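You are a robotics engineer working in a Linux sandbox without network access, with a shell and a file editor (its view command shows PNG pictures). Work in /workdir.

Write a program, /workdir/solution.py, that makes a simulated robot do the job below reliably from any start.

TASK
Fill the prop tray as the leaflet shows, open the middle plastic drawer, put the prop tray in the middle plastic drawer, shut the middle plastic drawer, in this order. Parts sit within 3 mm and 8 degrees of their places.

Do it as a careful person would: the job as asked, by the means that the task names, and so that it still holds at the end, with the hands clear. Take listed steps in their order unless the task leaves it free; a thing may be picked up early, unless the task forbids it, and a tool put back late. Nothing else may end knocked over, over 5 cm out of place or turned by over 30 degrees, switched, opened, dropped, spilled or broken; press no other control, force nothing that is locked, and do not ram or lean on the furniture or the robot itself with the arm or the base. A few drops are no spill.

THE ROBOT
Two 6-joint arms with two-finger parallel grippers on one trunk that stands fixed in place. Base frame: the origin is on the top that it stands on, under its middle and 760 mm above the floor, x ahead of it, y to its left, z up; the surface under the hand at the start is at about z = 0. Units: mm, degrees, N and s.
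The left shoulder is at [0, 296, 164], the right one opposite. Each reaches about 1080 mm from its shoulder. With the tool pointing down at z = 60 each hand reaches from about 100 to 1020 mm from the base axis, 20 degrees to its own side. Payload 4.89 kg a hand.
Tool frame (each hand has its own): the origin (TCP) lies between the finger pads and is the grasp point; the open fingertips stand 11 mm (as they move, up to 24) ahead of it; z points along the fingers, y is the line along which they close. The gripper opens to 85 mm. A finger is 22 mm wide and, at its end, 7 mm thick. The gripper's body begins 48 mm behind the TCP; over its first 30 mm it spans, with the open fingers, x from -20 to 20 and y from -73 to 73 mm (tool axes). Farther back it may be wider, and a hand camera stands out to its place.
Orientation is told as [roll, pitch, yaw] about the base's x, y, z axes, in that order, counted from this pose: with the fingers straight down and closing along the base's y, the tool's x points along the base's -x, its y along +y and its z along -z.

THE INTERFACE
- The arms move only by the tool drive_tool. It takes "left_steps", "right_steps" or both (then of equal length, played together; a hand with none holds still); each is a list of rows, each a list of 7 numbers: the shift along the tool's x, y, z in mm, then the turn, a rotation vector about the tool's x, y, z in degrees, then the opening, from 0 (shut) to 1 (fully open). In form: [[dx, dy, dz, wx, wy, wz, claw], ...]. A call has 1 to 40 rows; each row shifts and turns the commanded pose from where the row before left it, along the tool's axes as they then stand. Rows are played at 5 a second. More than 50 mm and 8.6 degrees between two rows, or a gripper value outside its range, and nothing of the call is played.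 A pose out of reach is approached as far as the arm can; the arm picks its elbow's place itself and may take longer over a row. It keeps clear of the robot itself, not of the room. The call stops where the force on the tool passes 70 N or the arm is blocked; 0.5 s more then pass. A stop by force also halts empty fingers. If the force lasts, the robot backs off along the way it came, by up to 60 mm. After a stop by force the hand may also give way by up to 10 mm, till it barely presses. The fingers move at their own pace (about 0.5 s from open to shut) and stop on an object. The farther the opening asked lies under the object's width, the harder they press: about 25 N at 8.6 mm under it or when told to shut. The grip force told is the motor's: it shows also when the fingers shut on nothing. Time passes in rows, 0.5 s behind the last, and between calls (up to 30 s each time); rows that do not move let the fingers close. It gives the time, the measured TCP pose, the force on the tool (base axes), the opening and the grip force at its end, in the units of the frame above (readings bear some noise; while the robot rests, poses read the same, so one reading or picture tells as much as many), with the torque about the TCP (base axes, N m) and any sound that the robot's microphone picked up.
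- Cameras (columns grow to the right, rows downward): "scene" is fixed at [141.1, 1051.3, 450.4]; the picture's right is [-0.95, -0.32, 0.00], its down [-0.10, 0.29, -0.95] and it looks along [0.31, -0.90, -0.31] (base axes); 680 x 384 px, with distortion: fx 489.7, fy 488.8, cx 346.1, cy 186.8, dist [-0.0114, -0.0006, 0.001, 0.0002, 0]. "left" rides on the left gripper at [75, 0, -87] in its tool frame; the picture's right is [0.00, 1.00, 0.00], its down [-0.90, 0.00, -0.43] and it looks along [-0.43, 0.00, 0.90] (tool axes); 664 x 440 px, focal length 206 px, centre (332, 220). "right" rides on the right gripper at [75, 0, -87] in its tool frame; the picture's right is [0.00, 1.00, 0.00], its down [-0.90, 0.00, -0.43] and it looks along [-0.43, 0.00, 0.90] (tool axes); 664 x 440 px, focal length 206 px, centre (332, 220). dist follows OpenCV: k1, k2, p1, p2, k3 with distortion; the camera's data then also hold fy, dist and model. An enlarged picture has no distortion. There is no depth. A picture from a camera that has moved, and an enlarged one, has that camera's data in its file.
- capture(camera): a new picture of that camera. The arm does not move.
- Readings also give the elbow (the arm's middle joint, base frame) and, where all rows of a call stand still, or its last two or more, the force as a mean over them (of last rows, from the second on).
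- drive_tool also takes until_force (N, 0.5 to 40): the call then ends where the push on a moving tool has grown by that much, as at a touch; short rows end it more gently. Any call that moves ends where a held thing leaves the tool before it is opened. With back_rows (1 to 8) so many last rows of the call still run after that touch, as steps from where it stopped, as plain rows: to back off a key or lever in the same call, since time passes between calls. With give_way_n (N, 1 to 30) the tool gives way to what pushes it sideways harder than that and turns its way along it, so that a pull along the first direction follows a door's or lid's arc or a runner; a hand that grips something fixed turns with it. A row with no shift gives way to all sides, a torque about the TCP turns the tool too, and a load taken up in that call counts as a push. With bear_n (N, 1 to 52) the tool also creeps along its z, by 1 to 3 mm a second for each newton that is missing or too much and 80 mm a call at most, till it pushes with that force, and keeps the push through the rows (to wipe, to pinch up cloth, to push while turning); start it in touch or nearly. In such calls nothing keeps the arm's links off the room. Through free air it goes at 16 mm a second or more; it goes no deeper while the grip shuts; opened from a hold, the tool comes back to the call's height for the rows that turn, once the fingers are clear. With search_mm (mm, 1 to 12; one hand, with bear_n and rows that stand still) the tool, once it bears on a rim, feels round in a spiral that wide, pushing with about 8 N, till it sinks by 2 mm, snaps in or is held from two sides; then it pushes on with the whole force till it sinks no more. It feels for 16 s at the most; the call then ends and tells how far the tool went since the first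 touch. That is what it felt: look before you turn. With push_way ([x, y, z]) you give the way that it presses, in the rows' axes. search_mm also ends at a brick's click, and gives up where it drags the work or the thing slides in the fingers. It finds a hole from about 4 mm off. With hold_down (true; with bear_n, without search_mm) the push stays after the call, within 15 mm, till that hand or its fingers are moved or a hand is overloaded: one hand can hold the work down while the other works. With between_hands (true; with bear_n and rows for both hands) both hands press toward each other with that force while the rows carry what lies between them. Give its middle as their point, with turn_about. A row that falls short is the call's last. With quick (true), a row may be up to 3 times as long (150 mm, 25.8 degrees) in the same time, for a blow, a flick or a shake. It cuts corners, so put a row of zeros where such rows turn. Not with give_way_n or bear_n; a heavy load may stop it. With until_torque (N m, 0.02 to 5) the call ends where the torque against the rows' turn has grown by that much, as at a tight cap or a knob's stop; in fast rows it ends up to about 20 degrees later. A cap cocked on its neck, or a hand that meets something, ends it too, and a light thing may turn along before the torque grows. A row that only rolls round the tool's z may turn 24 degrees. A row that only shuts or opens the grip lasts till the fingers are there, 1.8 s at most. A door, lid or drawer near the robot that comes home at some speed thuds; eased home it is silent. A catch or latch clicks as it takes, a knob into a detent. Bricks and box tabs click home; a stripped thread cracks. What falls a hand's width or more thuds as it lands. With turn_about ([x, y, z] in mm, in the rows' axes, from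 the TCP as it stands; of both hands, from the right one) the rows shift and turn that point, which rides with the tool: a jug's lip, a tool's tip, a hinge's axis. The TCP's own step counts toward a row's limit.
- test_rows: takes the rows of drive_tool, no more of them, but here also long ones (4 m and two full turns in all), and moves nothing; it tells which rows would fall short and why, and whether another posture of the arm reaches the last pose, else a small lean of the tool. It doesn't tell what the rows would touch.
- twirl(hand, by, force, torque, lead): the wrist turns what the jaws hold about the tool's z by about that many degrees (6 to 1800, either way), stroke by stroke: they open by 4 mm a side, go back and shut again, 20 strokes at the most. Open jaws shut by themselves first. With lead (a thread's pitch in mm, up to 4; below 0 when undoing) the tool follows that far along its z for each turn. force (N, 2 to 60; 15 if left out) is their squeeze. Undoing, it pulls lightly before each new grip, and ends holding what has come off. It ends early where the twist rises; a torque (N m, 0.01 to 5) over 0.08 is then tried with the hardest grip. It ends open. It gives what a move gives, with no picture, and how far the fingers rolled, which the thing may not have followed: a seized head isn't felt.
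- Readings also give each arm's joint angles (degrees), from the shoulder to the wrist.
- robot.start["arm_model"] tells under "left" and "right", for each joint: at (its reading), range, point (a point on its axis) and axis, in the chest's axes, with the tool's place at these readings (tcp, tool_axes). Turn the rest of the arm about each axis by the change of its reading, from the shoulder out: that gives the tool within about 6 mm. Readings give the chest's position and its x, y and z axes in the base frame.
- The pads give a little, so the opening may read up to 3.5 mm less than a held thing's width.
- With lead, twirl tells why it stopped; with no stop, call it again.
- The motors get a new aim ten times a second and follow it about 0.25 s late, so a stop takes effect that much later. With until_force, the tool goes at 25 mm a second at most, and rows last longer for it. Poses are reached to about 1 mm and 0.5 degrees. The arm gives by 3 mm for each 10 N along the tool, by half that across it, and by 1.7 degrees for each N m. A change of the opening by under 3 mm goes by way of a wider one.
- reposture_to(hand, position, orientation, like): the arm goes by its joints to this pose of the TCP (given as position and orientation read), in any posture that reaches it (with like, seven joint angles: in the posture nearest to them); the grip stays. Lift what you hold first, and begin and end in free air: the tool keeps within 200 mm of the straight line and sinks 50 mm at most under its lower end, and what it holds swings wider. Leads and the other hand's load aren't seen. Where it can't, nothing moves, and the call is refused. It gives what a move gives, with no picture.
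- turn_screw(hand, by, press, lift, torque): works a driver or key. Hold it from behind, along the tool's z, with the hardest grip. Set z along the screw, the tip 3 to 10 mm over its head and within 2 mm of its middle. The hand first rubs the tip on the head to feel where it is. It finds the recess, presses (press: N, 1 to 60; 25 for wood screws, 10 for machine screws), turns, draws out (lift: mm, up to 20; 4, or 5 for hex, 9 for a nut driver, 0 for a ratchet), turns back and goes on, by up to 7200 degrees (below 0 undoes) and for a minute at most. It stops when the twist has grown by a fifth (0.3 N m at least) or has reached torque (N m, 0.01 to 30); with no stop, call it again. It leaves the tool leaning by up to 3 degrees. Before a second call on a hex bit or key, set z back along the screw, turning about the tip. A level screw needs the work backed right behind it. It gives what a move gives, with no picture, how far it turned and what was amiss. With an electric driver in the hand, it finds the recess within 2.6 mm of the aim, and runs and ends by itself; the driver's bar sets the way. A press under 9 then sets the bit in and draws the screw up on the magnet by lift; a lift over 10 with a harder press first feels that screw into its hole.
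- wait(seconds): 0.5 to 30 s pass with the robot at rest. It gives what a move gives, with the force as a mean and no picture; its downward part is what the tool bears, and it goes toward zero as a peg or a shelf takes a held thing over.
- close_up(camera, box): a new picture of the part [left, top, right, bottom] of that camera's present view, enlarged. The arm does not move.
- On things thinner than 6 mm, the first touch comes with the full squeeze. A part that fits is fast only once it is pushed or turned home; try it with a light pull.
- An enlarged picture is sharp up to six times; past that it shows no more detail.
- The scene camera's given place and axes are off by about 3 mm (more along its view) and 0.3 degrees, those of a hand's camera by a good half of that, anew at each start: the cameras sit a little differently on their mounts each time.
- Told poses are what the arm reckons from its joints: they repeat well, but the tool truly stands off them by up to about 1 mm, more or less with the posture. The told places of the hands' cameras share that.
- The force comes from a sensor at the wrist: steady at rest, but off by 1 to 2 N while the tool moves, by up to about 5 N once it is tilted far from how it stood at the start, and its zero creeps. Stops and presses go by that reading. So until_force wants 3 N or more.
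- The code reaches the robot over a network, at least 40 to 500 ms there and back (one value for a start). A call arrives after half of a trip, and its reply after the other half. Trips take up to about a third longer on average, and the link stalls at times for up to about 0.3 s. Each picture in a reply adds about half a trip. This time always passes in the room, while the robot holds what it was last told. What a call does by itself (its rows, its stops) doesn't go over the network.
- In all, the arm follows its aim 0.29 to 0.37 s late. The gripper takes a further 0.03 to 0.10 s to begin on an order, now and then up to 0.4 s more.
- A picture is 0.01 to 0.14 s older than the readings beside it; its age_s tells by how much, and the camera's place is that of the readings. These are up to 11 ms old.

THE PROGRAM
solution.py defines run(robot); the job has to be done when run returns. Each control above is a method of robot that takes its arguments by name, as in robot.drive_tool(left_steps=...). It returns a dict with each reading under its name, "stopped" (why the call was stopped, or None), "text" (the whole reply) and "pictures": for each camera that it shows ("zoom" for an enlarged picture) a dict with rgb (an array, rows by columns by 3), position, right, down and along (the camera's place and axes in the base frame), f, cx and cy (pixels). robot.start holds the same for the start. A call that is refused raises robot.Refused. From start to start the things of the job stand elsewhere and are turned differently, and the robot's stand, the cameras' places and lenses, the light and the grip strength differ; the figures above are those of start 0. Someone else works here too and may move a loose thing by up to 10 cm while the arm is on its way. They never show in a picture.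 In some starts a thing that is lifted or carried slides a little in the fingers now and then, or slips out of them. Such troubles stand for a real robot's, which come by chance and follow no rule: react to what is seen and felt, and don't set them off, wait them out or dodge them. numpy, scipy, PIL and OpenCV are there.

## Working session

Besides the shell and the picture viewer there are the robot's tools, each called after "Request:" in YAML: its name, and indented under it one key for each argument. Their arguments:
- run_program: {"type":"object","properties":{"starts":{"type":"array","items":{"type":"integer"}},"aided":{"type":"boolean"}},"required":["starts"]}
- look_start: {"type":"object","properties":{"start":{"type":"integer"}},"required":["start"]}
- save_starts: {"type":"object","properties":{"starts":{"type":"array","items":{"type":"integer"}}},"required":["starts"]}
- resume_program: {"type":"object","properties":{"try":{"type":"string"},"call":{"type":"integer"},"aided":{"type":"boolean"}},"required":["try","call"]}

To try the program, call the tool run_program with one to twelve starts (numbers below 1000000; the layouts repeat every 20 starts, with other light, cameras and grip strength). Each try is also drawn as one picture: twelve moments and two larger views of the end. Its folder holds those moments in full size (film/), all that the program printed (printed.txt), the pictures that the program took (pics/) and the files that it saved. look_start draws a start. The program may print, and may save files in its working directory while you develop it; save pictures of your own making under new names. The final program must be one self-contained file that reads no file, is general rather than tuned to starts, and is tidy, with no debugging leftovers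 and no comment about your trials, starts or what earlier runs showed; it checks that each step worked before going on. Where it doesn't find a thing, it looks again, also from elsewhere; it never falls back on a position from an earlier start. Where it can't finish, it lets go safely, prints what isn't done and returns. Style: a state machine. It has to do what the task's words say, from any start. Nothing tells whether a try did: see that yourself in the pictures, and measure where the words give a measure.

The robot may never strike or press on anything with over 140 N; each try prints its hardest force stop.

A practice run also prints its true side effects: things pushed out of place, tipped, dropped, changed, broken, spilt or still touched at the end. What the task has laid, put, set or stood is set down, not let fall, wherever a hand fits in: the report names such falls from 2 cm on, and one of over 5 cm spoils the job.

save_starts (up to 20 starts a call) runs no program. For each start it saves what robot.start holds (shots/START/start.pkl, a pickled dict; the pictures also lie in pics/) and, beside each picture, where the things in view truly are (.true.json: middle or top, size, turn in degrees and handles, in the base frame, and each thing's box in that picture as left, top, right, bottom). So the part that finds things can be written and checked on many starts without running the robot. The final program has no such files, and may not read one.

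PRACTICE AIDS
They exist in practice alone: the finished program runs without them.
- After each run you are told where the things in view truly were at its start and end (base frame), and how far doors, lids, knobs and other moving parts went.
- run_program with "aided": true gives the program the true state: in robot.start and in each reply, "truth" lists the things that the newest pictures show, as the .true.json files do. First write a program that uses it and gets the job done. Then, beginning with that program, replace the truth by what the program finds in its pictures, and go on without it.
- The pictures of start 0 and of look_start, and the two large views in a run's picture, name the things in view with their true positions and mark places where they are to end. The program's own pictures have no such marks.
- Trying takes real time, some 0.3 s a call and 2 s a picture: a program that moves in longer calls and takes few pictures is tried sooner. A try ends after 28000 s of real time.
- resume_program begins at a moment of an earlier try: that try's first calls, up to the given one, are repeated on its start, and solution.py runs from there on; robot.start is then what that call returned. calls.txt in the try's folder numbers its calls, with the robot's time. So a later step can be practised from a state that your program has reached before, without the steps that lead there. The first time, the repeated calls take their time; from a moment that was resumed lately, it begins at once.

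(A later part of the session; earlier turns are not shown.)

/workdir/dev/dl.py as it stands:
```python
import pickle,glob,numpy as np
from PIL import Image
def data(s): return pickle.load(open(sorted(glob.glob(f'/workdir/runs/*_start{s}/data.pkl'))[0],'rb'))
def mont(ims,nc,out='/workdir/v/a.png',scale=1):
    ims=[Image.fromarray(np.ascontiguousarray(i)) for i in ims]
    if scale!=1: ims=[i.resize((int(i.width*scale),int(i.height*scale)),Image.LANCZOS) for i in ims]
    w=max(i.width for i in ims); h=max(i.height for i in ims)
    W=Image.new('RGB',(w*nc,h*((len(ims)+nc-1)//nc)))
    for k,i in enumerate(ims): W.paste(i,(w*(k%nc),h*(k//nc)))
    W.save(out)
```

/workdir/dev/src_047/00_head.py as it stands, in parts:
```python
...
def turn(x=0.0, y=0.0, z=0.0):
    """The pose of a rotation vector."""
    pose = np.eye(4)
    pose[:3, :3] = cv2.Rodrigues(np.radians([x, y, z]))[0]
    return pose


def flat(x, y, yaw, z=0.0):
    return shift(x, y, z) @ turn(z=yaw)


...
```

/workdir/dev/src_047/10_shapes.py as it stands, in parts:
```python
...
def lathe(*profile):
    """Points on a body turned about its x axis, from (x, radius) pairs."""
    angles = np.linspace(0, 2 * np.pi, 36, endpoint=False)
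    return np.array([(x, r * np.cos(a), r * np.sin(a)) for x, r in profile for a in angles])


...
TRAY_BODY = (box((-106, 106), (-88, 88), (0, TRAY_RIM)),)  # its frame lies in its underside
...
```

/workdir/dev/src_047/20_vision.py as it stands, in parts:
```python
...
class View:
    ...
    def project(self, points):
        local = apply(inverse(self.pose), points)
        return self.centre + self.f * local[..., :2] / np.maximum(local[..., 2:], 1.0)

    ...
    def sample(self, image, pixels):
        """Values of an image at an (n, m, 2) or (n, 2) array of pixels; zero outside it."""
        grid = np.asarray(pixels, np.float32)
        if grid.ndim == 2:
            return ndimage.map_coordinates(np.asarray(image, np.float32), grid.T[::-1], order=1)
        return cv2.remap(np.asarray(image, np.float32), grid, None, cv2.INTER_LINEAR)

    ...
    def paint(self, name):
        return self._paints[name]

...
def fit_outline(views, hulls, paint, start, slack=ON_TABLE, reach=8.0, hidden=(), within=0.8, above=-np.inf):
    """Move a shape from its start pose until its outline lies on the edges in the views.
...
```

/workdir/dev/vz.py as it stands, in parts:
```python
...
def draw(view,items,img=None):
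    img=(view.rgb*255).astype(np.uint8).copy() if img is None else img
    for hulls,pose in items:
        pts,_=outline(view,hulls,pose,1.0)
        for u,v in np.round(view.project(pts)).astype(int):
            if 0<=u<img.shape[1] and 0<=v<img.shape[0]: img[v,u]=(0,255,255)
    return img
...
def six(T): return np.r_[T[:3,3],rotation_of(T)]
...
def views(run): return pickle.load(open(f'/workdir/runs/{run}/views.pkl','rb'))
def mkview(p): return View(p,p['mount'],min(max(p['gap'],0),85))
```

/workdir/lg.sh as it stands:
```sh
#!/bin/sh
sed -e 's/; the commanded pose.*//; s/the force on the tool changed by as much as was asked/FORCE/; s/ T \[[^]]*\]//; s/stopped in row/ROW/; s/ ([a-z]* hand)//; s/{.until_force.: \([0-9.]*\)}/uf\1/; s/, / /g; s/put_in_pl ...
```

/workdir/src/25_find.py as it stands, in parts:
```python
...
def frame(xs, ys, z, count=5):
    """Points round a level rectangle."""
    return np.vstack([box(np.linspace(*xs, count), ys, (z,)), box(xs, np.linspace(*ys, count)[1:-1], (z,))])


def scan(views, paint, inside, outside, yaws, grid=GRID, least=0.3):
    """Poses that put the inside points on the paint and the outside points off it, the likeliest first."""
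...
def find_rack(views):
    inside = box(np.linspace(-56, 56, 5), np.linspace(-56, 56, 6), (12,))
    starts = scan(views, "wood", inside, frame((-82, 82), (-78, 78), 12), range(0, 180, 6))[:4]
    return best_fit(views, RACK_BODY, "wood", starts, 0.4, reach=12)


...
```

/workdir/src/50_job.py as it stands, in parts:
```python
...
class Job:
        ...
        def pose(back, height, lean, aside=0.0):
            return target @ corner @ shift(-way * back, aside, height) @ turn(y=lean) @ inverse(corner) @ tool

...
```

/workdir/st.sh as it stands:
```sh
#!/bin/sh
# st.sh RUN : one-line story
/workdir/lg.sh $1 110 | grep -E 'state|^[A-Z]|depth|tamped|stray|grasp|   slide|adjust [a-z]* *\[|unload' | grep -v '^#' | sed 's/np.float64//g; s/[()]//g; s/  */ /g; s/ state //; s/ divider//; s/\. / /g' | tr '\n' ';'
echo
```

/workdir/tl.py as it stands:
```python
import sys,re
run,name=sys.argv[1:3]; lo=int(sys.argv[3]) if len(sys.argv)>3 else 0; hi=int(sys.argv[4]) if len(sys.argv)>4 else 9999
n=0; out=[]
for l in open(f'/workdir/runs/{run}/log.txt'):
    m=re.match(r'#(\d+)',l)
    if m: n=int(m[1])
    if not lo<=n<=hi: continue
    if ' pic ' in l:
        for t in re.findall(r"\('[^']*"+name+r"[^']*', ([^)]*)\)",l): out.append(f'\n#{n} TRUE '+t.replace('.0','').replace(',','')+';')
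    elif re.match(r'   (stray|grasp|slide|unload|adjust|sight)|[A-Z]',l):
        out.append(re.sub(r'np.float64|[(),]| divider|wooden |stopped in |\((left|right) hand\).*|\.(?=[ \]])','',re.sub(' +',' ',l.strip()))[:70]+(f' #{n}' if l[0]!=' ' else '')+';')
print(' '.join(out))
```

```bash
cd /workdir && ./st.sh 050_start72 | cut -c1-900; ./lg.sh 050_start72 330 | grep -v '^     off' | awk '/state STOW/{f=1} f' | sed -n 1,85p | sed 's/experiment\///; s/\/spoiled//' | grep -v -E "survey/(bring|park)|sits"
```

```text
SURVEY;INSPECT;SEARCH; stray [0.98 15 247.1 -48.3 23.5];PICK; grasp wooden bar right 178 False 82 [247 -48 23.] [ -0 -17 24.];SET_ASIDE;INSPECT;ROLL_BACK;INSPECT;ADJUST; adjust eggplant [7.6 0.3 3 ];INSPECT;SEARCH; stray [1.02 15 322.0 31.9 7.5];PICK; grasp wooden bar right 2 True 52 [322 32 8.] [-0 0 26.];PLACE;INSPECT;PICK; grasp coffee pod right 9 True 65 [419 129 22.] [-0 0 22.];PLACE;INSPECT;PICK; grasp lemon right 43 True 71 [296 299 26.] [-0 0 16.];PLACE;INSPECT;OPEN;STOW;STOW: ROW 17: the held thing left the tool;RECOVER;SURVEY;INSPECT;ADJUST; adjust eggplant [-3.9 -1 1.1];INSPECT;ADJUST; adjust carrot [-4.8 -1.8 -1.5];INSPECT;ADJUST; adjust carrot [-0.2 -2.9 -0.4];INSPECT;ADJUST;INSPECT;ADJUST;INSPECT;ADJUST; adjust lemon [-8.3 1.8 -0.2];INSPECT;STOW;STOW: ROW 20: the held thing left the tool;RECOVER;SURVEY;SURVEY: the rack the tray or the cabinet is not to be seen;RECOVER;SURVE
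   state STOW
#139 951.6 ment/stow/locate_drawer/hover/bring_camera/bring/park/travel l n28  [381.5 430.0 400.5] [0.1 -0.1 -0.3] F [1.8 0.0 -0.5] gap 38.0 0.0 
#140 953.9 xperiment/stow/locate_drawer/hover/bring_camera/bring/travel r n8  [536.9 -319.4 330.5] [0.2 0.1 -38.7] F [0.4 0.0 -0.4] gap 84.8 0.1 
#141 pic stow/locate_drawer ('middle plastic drawer' [583.0 -359.0 136.0] 204.9 None)
   drawer [ 0.51  0.03 -0.03  0.84]
#142 957.9 stow/bring/travel r n15  [228.0 -123.3 159.0] [-0.1 -0.2 -42.1] F [0.9 0.2 -0.5] gap 84.8 0.0 
#143 pic stow/locate_tray
   tray [-1.3   0.14  0.    1.    0.76]
#144 960.2 stow/grip_tray r n7  [178.8 -108.8 94.1] [-0.2 -0.2 -42.1] F [0.6 0.2 -0.3] gap 20.0 0.0 
#145 961.8 stow/grip_tray/come_down/feel_to r n5 uf5.0 [179.7 -108.1 69.2] [-0.2 -0.1 -42.1] F [0.6 0.8 -0.5] gap 20.0 0.0 
#146 963.1 stow/grip_tray/come_down/feel_to r n3 uf5.0 [179.2 -108.4 54.7] [-0.2 -0.1 -42.1] F [0.4 0.7 -0.3] gap 20.0 0.1 
#147 964.4 stow/grip_tray/grip r n2  [179.2 -108.4 54.7] [-0.2 -0.1 -42.1] F [0.8 0.1 -0.4] gap 5.9 25.5 
#148 968.2 stow/carry_tray/glide r n24  [178.0 -109.8 118.8] [0.1 -0.2 -42.6] F [0.8 -0.1 0.0] gap 0.0 20.7 ROW 17: the held thing left the tool
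   stowed [421.11 -36.6   57.29]
#149 969.5 stow/carry_tray/let_go/grip r n2  [178.0 -109.7 118.9] [0.2 -0.2 -42.6] F [0.9 0.5 0.0] gap 12.1 0.0 
#150 971.8 stow/carry_tray/let_go r n8  [177.7 -110.1 169.5] [0.2 -0.2 -42.6] F [0.5 0.2 -0.6] gap 12.1 0.1 
STOW: ROW 17: the held thing left the tool
   state RECOVER
#151 972.9 recover/grip r n2  [177.8 -110.0 169.4] [0.2 -0.2 -42.6] F [0.5 0.0 -0.7] gap 16.0 0.2 
#152 975.5 recover/glide r n8 uf15 [177.6 -110.3 209.3] [0.2 -0.2 -42.6] F [0.6 0.0 -1.3] gap 16.0 0.0 
   state SURVEY
#156 pic survey ('prop tray' [188.0 -99.0 28.0] -133.0 0) ('long divider' [196.0 -49.0 14.0] -133.0 0) ('long divider' [237.0 -88.0 14.0] -133.0 0) ('short divider' [124.0 -127.0 14.0] -133.0 0) ('toy pepper' [259.0 -108.0 26.0] -133.0 0) ('flat wooden bar' [148.0 -141.0 12.0] -132.0 0) ('toy carrot' [175.0 -26.0 24.0
#158 pic survey
#162 pic survey
#164 pic survey
   state INSPECT
#165 999.6 inspect/go_over_tray/bring/travel r n15  [231.8 -95.8 160.3] [0.2 -0.1 0.1] F [1.0 0.1 -0.6] gap 85.1 0.0 
#166 pic inspect/locate_tray
   tray [0.33 2.46 0.09 1.   0.7 ]
   state ADJUST
   adjust eggplant [-3.9 -1.   1.1]
#167 1001.5 adjust/lift_in_cell/bring/grip r n2  [231.9 -95.8 160.3] [0.2 0.0 0.1] F [1.0 0.2 -0.8] gap 37.6 0.1 
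#168 1004.2 adjust/lift_in_cell/bring/travel r n10  [207.0 -76.4 109.9] [0.1 0.2 48.4] F [0.6 0.6 -0.2] gap 37.6 0.1 
#169 1006.5 adjust/lift_in_cell/come_down/feel_to r n8 uf5.0 [206.3 -76.0 73.9] [0.1 0.2 48.4] F [0.9 -0.4 -0.2] gap 37.6 0.1 
#170 1008.4 adjust/lift_in_cell/come_down/feel_to r n6 uf5.0 [206.7 -75.9 47.9] [0.1 0.2 48.4] F [0.4 0.5 -0.5] gap 37.6 0.1 
#171 1009.8 adjust/lift_in_cell/grip r n2  [206.7 -76.1 47.9] [0.0 -0.3 48.4] F [0.5 0.1 -0.7] gap 29.2 9.5 
#172 1011.1 adjust/lift_in_cell r n3  [206.5 -76.0 52.2] [0.0 -0.2 48.4] F [0.6 0.3 -0.9] gap 29.2 9.6 
#173 1012.0 adjust/come_down/feel_to r n1 uf5.0 [204.9 -79.5 52.0] [0.0 -0.2 47.4] F [0.5 0.5 -0.3] gap 29.2 8.8 
#174 1013.5 adjust/set_down r n4 uf3 [204.8 -79.8 48.7] [0.0 -0.2 47.4] F [0.6 0.1 -0.7] gap 29.2 9.3 
   set [ 0.04 -0.26  0.3 ]
#175 1014.8 adjust/set_down/let_go/grip r n2  [204.8 -79.8 48.7] [0.0 -0.2 47.4] F [0.5 0.5 -0.5] gap 32.4 0.0 
#176 1017.0 adjust/set_down/let_go r n8  [205.0 -79.6 98.7] [0.0 -0.3 47.4] F [0.2 -0.1 -1.2] gap 32.4 0.1 
   state INSPECT
#177 1018.5 inspect/go_over_tray/bring/grip r n2  [205.0 -79.6 98.7] [0.1 0.2 47.4] F [0.6 -0.1 -0.8] gap 85.1 0.0 
#178 1020.2 inspect/go_over_tray/bring/travel r n5  [218.2 -64.8 160.4] [0.1 0.2 47.4] F [1.0 0.3 -1.2] gap 85.1 0.1 
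#179 pic inspect/locate_tray ('toy eggplant' [215.0 -69.0 19.0] -136.0 30)
   tray [ 0.59 -0.38  0.01  1.    0.76]
   state ADJUST
   adjust carrot [-4.8 -1.8 -1.5]
#180 1022.0 adjust/lift_in_cell/bring/grip r n2  [218.2 -64.8 160.3] [0.1 0.2 47.4] F [1.0 -0.2 -0.7] gap 46.4 0.1 
#181 1023.9 adjust/lift_in_cell/bring/travel r n6  [163.5 -35.2 109.5] [-0.2 -0.2 45.7] F [0.9 -0.2 -0.6] gap 46.4 0.0 
#182 1026.1 adjust/lift_in_cell/come_down/feel_to r n8 uf5.0 [163.5 -34.9 73.3] [-0.2 -0.2 45.7] F [1.0 0.0 -1.0] gap 46.4 0.1 
#183 1028.0 adjust/lift_in_cell/come_down/feel_to r n6 uf5.0 [163.5 -36.0 47.2] [-0.2 -0.2 45.7] F [0.6 -0.1 -0.5] gap 46.4 0.0 
#184 1029.5 adjust/lift_in_cell/grip r n2  [163.6 -35.9 47.1] [-0.1 0.2 45.7] F [1.1 0.1 -0.1] gap 39.2 14.1 
#185 1030.8 adjust/lift_in_cell r n3  [163.1 -35.5 51.1] [-0.1 0.2 45.7] F [1.0 -0.2 -1.2] gap 39.2 14.2 
#186 1031.9 adjust/come_down/feel_to r n2 uf5.0 [161.9 -40.7 51.1] [-0.1 0.2 47.1] F [0.6 0.8 -1.2] gap 39.2 14.1 
#187 1033.3 adjust/set_down r n4 uf3 [161.9 -40.3 47.8] [-0.1 0.2 47.1] F [0.8 0.3 -0.2] gap 39.2 14.2 
   set [0.16 0.35 0.36]
#188 1034.8 adjust/set_down/let_go/grip r n2  [161.9 -40.3 47.7] [-0.1 0.2 47.1] F [0.7 0.4 0.0] gap 43.2 0.0 
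```

View /workdir/runs/050_start72/film.png

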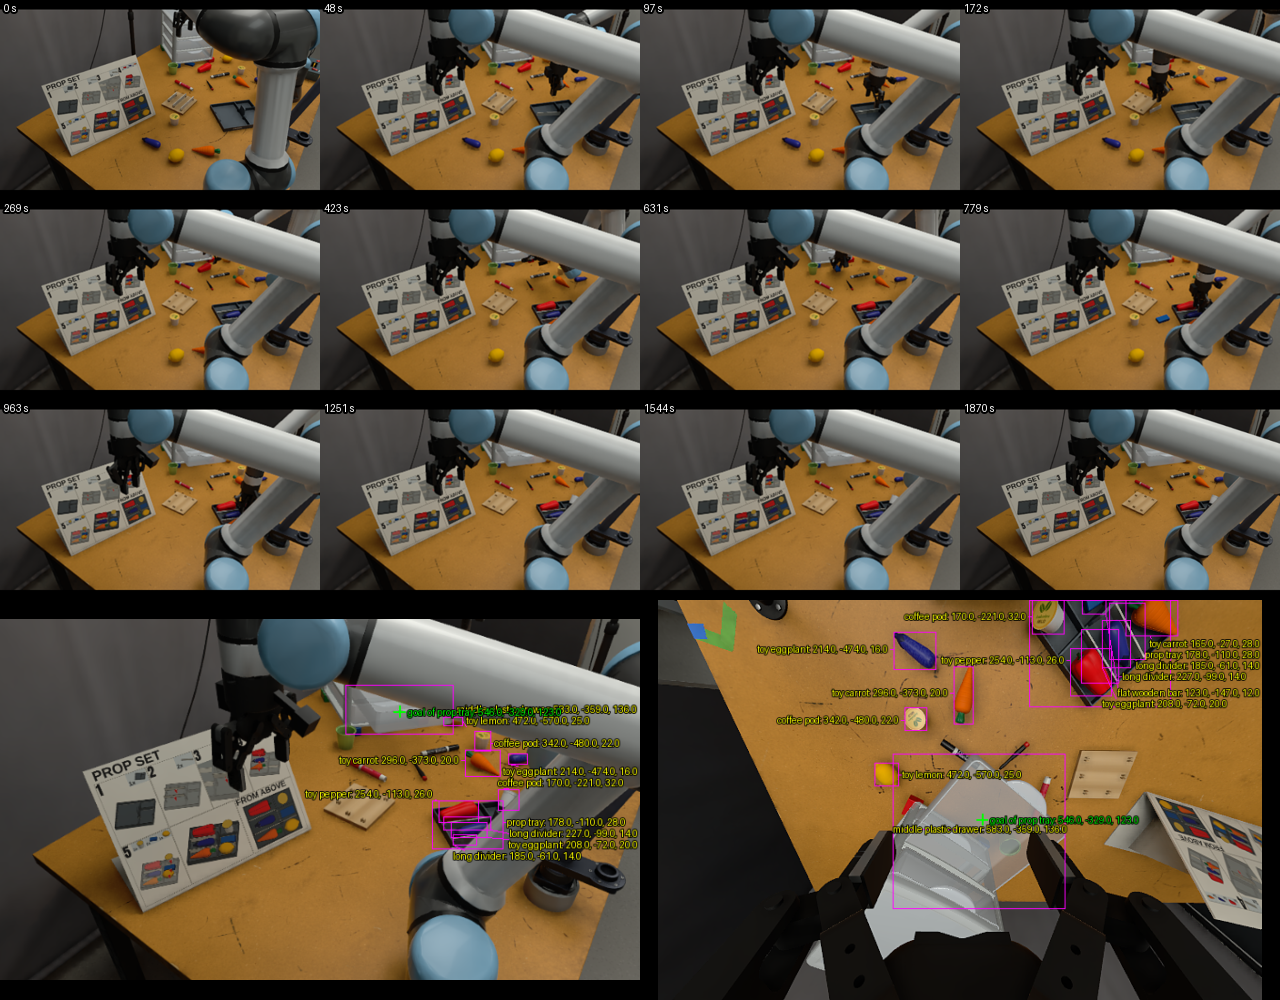

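```bash
cd /workdir && grep -H "held thing left" runs/*/log.txt | grep ':#' | sed -E 's/runs\///; s/\/log.txt//; s/experiment\///; s/ T \[[^]]*\]//; s/stopped in //; s/\((left|right) hand\): the held thing left the tool//' | cut -c1-190; grep -l "has slipped out" runs/*/log.txt; echo; grep -l "stowed" runs/*/log.txt | wc -l;  ./lg.sh 050_start72 330 | grep -v '^     off' | grep -B6 "ROW 20: the held" | head -8
```

```text
007_start9:#40 70.7 _run_module_as_main/_run_code/pick r n4  [458.2, 31.0, 110.1] [-0.1, 0.2, 88.2] F [-0.4, 0.3, -0.1] gap 0.0 20.0 row 4 ; the commanded pose is now the measured one
008_start0:#66 112.2 put_in_place r n15  [303.5, 81.7, 105.7] [-0.2, 0.3, 148.8] F [0.2, -0.8, 0.3] gap 0.0 20.1 row 13 ; the commanded pose is now the measured one
008_start13:#66 118.2 put_in_place r n11  [328.1, -22.3, 104.9] [-0.2, 0.1, 100.4] F [1.0, 0.9, 0.9] gap 0.0 32.0 row 10 ; the commanded pose is now the measured one
012_start6:#137 246.8 recover r n3  [250.8, -290.0, 59.5] [-0.2, -0.1, 98.1] F [0.0, 0.2, -0.6] gap 2.8 0.0 row 3 ; the commanded pose is now the measured one
015_start22:#233 416.4 set_aside/travel r n4  [385.4, 209.6, 109.3] [0.3, 0.0, 104.2] F [0.3, 0.7, -0.2] gap 0.0 33.1 row 1 ; the commanded pose is now the measured one
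018_start23:#24 47.5 pick r n4  [521.6, 1.0, 70.5] [0.0, 0.2, 88.2] F [-0.1, 0.1, 0.4] gap 0.0 35.4 row 3 ; the commanded pose is now the measured one
018_start23:#75 134.8 put_in_place r n14  [394.4, -13.8, 138.4] [-0.1, -0.4, 42.5] F [-0.6, 0.0, 0.2] gap 0.0 32.5 row 10 ; the commanded pose is now the measured one
018_start25:#49 95.1 put_in_place r n9  [344.4, 38.0, 147.4] [-0.2, 0.0, 60.1] F [0.6, 0.1, 0.3] gap 0.0 20.9 row 8 ; the commanded pose is now the measured one
018_start33:#177 306.0 withdraw/park/travel l n29  [378.6, 430.7, 397.1] [-0.2, -0.1, -0.2] F [-0.2, 0.0, -0.1] gap 0.0 20.8 row 29 ; the commanded pose is now the measured one heard:thud
036_start40:#173 354.1 put_in_place r n17  [456.6, -89.7, 136.7] [0.0, 0.4, 132.4] F [-0.5, 0.0, 0.4] gap 0.0 28.7 row 11 ; the commanded pose is now the measured one
036_start44:#172 287.2 put_in_place r n20  [605.6, -2.8, 126.0] [-0.1, 0.3, 147.9] F [-0.6, 0.6, 0.2] gap 0.0 23.2 row 7 ; the commanded pose is now the measured one
036_start44:#274 491.2 stow/carry_tray/glide r n24  [266.1, -26.2, 136.5] [0.0, 0.2, 138.8] F [0.2, 0.7, -0.1] gap 0.0 24.2 row 20 ; the commanded pose is now the measured one
039_start51:#115 200.0 adjust r n2  [275.9, 4.2, 52.2] [0.1, 0.1, -90.8] F [0.3, -0.3, -0.5] gap 25.9 0.1 row 2 ; the commanded pose is now the measured one
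046_start76:#127 226.9 hand_over/travel/spoiled l n32  [387.8, 419.1, 393.1] [-1.9, -0.3, -7.0] F [-0.3, -0.2, -0.2] gap 24.0 0.1 row 5 ; the commanded pose is now the measured one heard:thu
046_start76:#312 617.9 put_in_place/spoiled r n12  [266.9, 64.8, 157.9] [0.2, 0.2, 113.7] F [0.6, -0.4, -0.7] gap 0.0 32.5 row 12 ; the commanded pose is now the measured one
047_start69:#205 431.1 hand_over/travel/spoiled r n14  [405.9, -364.9, 389.9] [2.5, -0.3, -0.1] F [0.3, 0.1, 0.1] gap 23.6 0.0 row 4 ; the commanded pose is now the measured one
047_start71:#201 419.3 put_in_place/spoiled r n9  [240.8, -63.1, 107.2] [-0.2, 0.1, 87.2] F [-0.3, 0.4, 0.1] gap 0.0 22.2 row 9 ; the commanded pose is now the measured one
047_start71:#359 730.8 put_in_place/spoiled r n11  [481.9, -103.5, 135.2] [0.4, -0.1, -119.3] F [0.0, -0.5, -0.5] gap 0.0 21.7 row 9 ; the commanded pose is now the measured one
047_start71:#413 831.7 adjust/set_down/spoiled r n4 {'until_force': 3} [268.0, 4.9, 50.8] [0.0, -0.2, 87.2] F [-1.1, -0.3, 0.0] gap 26.4 0.0 row 4 ; the commanded pose is now the measured on
047_start77:#334 669.2 put_in_place/spoiled r n9  [294.9, -69.0, 99.8] [0.2, 0.4, 91.1] F [0.0, 0.6, 0.6] gap 0.0 18.5 row 9 ; the commanded pose is now the measured one
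048_start60:#95 201.7 put_in_place/spoiled r n15  [483.5, 80.2, 109.8] [0.2, 0.1, 79.1] F [0.5, 0.4, 0.0] gap 0.0 21.5 row 3 ; the commanded pose is now the measured one
048_start61:#466 1079.8 stow/carry_tray/glide/spoiled r n24  [278.1, -116.2, 100.3] [-0.1, 0.2, 8.2] F [-0.3, -0.2, 0.1] gap 0.0 16.3 row 13 ; the commanded pose is now the measured one
049_start60:#113 250.1 put_in_place/spoiled l n15  [340.1, 14.3, 160.3] [-0.1, -0.2, -9.5] F [0.1, -0.2, 0.3] gap 0.0 21.1 row 15 ; the commanded pose is now the measured one heard:thud
049_start60:#197 413.9 pick/spoiled r n4  [573.5, 64.1, 109.9] [0.1, -0.1, 78.4] F [0.0, 0.5, -0.1] gap 0.0 21.8 row 4 ; the commanded pose is now the measured one
050_start72:#148 968.2 stow/carry_tray/glide r n24  [178.0, -109.8, 118.8] [0.1, -0.2, -42.6] F [0.8, -0.1, 0.0] gap 0.0 20.7 row 17 ; the commanded pose is now the measured one
050_start72:#250 1137.7 stow/carry_tray/glide r n24  [172.6, -115.1, 134.1] [0.0, -0.1, -42.7] F [0.5, 0.5, -0.4] gap 0.0 21.3 row 20 ; the commanded pose is now the measured one
runs/022_start35/log.txt
runs/045_start63/log.txt
runs/048_start60/log.txt
runs/049_start60/log.txt

45
#245 pic experiment/stow/locate_tray
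   tray [-1.13  0.28 -0.03  1.    0.77]
#246 1128.7 experiment/stow/grip_tray r n7  [173.0 -113.4 94.6] [0.1 -0.1 -42.7] F [0.6 0.0 -0.1] gap 19.6 0.1 
#247 1130.5 experiment/stow/grip_tray/come_down/feel_to r n6 uf5.0 [172.6 -114.1 69.6] [0.1 -0.1 -42.7] F [0.4 -0.1 0.0] gap 19.6 0.1 
#248 1132.0 experiment/stow/grip_tray/come_down/feel_to r n4 uf5.0 [172.3 -114.0 54.5] [0.1 -0.1 -42.7] F [0.5 0.2 -0.5] gap 19.6 0.0 
#249 1133.3 experiment/stow/grip_tray/grip r n2  [172.2 -114.0 54.7] [0.1 -0.1 -42.8] F [0.9 -0.1 0.1] gap 5.9 25.5 
#250 1137.7 experiment/stow/carry_tray/glide r n24  [172.6 -115.1 134.1] [0.0 -0.1 -42.7] F [0.5 0.5 -0.4] gap 0.0 21.3 ROW 20: the held thing left the tool
   stowed [421.49 -45.69  41.78]
```

```bash
cd /workdir && cat > /tmp/t5.py <<'E'
exec(open('/workdir/dev/vz.py').read())
V=views('050_start72'); ks=[k for k in V if k>250 and V[k]['f']<210]
print(ks[:16]); 
for a,b in ((0,8),(8,16)):
    vs=[mkview(V[k]) for k in ks[a:b]]
    print(find_rack(vs) is None)
    starts = scan(vs, "thing", frame((-98, 98), (-80, 80), 15, 7), frame((-122, 122), (-104, 104), 15), range(0, 180, 6))[:6]
    for s in starts:
        f=fit_outline(vs,TRAY_BODY,"slate",s,reach=15); print(six(s),six(f.pose),f.support,f.seen)
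    f=fit_outline(vs,TRAY_BODY,"slate",flat(178,-110,-133),reach=15); print('true',six(f.pose),f.support,f.seen)
ims=[]
for k in ks[:16]:
    v=mkview(V[k]); u,w=v.project((170,-200,30)).astype(int)
    if 0<u<664 and 0<w<440:
        im=np.pad(np.array(V[k]['rgb']).astype(np.uint8),((60,60),(90,90),(0,0)))[w:w+120,u:u+180]; ims.append(cv2.resize(im,(664,440),interpolation=cv2.INTER_CUBIC))
mont(ims[:6],3,scale=0.8)
E
python3 /tmp/t5.py
```

```text
[257, 259, 261, 263, 267, 269, 271, 273, 278, 280, 282, 284, 287, 289, 291, 293]
False
[ 180. -110.    0.    0.    0.   48.] [ 179.6  -110.56    0.      0.      0.     47.29] 0.46274149034038636 0.3127157652474108
[ 175. -105.    0.    0.    0.   42.] [ 176.18 -107.38    0.      0.      0.     47.28] 0.4766791044776119 0.30689951331233895
[635. 210.   0.   0.   0.  72.] [639.16 212.78   0.     0.     0.    73.87] 0.19047619047619047 0.7794273594909862
[ 175. -105.    0.    0.    0.   54.] [ 176.18 -107.38    0.      0.      0.     47.29] 0.47761194029850745 0.30689951331233895
[645. 210.   0.   0.   0.  78.] [640.16 212.61   0.     0.     0.    74.79] 0.16223585548738922 0.7790759426447159
[ 170. -100.    0.    0.    0.   36.] [ 176.37 -107.47    0.      0.      0.     46.77] 0.4879182156133829 0.30813287514318444
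true [ 176.19 -107.38    0.     -0.     -0.   -132.72] 0.478544776119403 0.30689951331233895
False
[ 180. -110.    0.    0.    0.   48.] [ 179.64 -110.57    0.      0.      0.     47.26] 0.3357798165137615 0.32277169084986673
[ 175. -110.    0.    0.    0.   42.] [ 176.25 -107.22    0.      0.      0.     46.8 ] 0.2882298424467099 0.31763320576979687
[ 175. -110.    0.    0.    0.   54.] [ 176.51 -109.04    0.      0.      0.     49.15] 0.3302238805970149 0.3159445918066608
[650. 210.   0.   0.   0.  78.] [653.65 212.37   0.     0.     0.    76.5 ] 0.12914364640883977 0.7525987525987526
[640. 200.   0.   0.   0.  72.] [638.21 202.33   0.     0.     0.    74.04] 0.14779661016949153 0.7587448559670782
[635. 205.   0.   0.   0.  66.] [637.98 206.28   0.     0.     0.    68.21] 0.12160326086956522 0.7575913535769428
true [ 179.62 -110.59    0.     -0.     -0.   -132.72] 0.3397612488521579 0.32247557003257327
```

View /workdir/v/a.png

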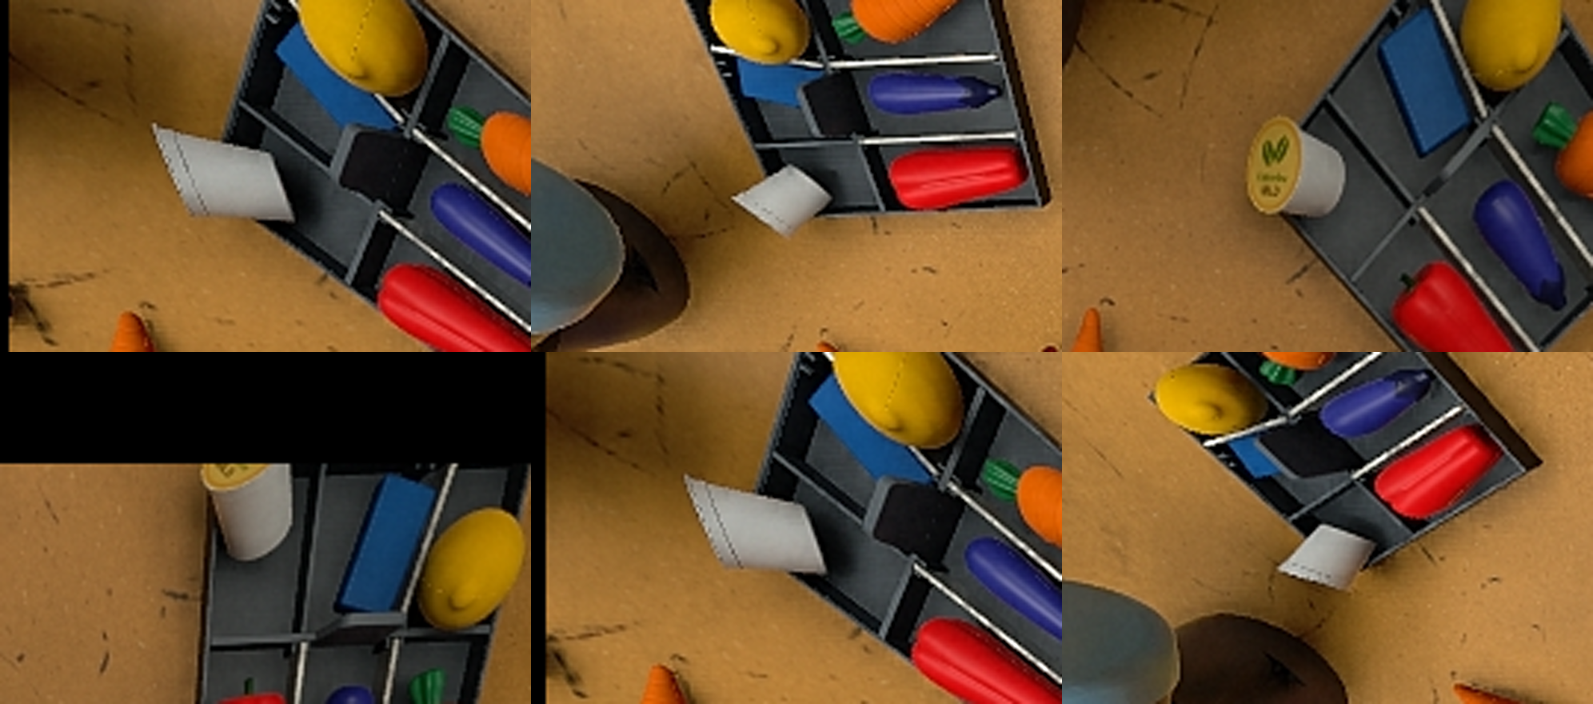

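```bash
cd /workdir && cp -r src dev/src_050 && cat > /tmp/t6.py <<'E'
exec(open('/workdir/dev/vz.py').read())
V=views('050_start72'); ks=[k for k in V if k>250 and V[k]['f']<210][:16]
print([t for t in V[ks[0]]['truth']+V[ks[2]]['truth'] if 'pod' in t['name']])
vs=[mkview(V[k]) for k in ks]
vs=[v for v in vs if v.sample(v.open,v.project([(170,-221,32)]))[0]>.99]
for v in vs: v._paints['cup']=v.paint('white')|v.paint('lid')
for rb in (16,17,18,19):
  for rt in (21,22,23):
    H=(lathe((-22,rb),(21,rt),(22,22.6)),)
    f=max((fit_outline(vs,H,'cup',flat(170,-221,yaw,32)@turn(y=-35),(5,5,5,0,20,20),6,within=1.2) for yaw in (-120,-100,-80)),key=lambda f:f.support)
    print(rb,rt,f.pose[:3,3],f.pose[:3,0],round(f.support,2))
ims=[]
H=(lathe((-22,17.5),(22,22.6)),);f=fit_outline(vs,H,'cup',f.pose,(5,5,5,0,20,20),6,within=1.2); print(f.support)
for v in vs[:4]:
    u,w=v.project((170,-215,30)).astype(int)
    for im in (draw(v,[(H,f.pose)]),np.dstack([v.paint('white'),v.paint('lid'),v.paint('pale')]).astype(np.uint8)*255):
        im=np.pad(im,((40,40),(60,60),(0,0)))[w:w+80,u:u+120]; ims.append(cv2.resize(im,(664,440),interpolation=cv2.INTER_NEAREST))
mont(ims,4,scale=0.6)
E
python3 /tmp/t6.py; python3 tl.py 036_start44 pod 270 400 | cut -c1-200 | head -5; grep -n "held thing" runs/050_start72/calls.txt | head; sed -n 570,575p runs/050_start72/calls.txt
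```

```text
[{'name': 'coffee pod', 'centre': [342.0, -480.0, 22.0], 'size': [46.0, 46.0, 44.0], 'yaw': -53.0, 'tilt': 0, 'foot_top_z': [0.0, 44.0]}, {'name': 'coffee pod', 'centre': [170.0, -221.0, 32.0], 'size': [46.0, 46.0, 44.0], 'yaw': 75.0, 'tilt': 46, 'foot_top_z': [-2.0, 66.0]}, {'name': 'coffee pod', 'centre': [342.0, -480.0, 22.0], 'size': [46.0, 46.0, 44.0], 'yaw': -53.0, 'tilt': 0, 'foot_top_z': [0.0, 44.0]}, {'name': 'coffee pod', 'centre': [170.0, -221.0, 32.0], 'size': [46.0, 46.0, 44.0], 'yaw': 75.0, 'tilt': 46, 'foot_top_z': [-2.0, 66.0]}]
16 21 [ 170.82 -218.92   35.35] [-0.03 -0.69  0.73] 0.77
16 22 [ 170.82 -218.92   35.35] [-0.03 -0.69  0.73] 0.77
16 23 [ 170.62 -218.92   34.5 ] [-0.04 -0.73  0.68] 0.75
17 21 [ 170.48 -219.1    35.27] [-0.03 -0.68  0.73] 0.77
17 22 [ 170.48 -219.1    35.27] [-0.03 -0.68  0.73] 0.77
17 23 [ 170.67 -219.33   34.12] [-0.09 -0.72  0.69] 0.73
18 21 [ 170.   -219.36   34.78] [-0.03 -0.69  0.72] 0.71
18 22 [ 170.   -219.36   34.78] [-0.03 -0.69  0.72] 0.71
18 23 [ 169.62 -219.5    33.7 ] [-0.04 -0.72  0.69] 0.7
19 21 [ 170.31 -219.8    33.63] [-0.09 -0.72  0.69] 0.67
19 22 [ 170.31 -219.8    33.63] [-0.09 -0.72  0.69] 0.67
19 23 [ 169.89 -219.94   33.16] [-0.06 -0.72  0.69] 0.65
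0.682092555331992
STOW: row 20 right hand: the held thing left the tool; the commanded p #276; 
#282 TRUE [269 73 31] -74 58; ADJUST: eggplant [-6.3 1.8 1.7] #292; ADJUST: pepper [-5.1 0.2 0.9] #305; ADJUST: carrot [-3.5 -3 -2.5] #319; ADJUST: bar [5.3 1.7 0.8] #332; 
#342 TRUE [269 74 31] -74 58; stray [0.12 44 410.1 -99.4 54.0]; PICK: no coffee pod is in sight and in reach #368; stray [0.06 44 462.0 -498.8 22.0]; grasp coffee pod right 27 True 65 [695 -92 22] [ 0
570 1130.5 s drive_tool
571 1132.0 s drive_tool
572 1133.3 s drive_tool
573 1137.7 s drive_tool
574 1139.0 s drive_tool
575 1141.3 s drive_tool
```

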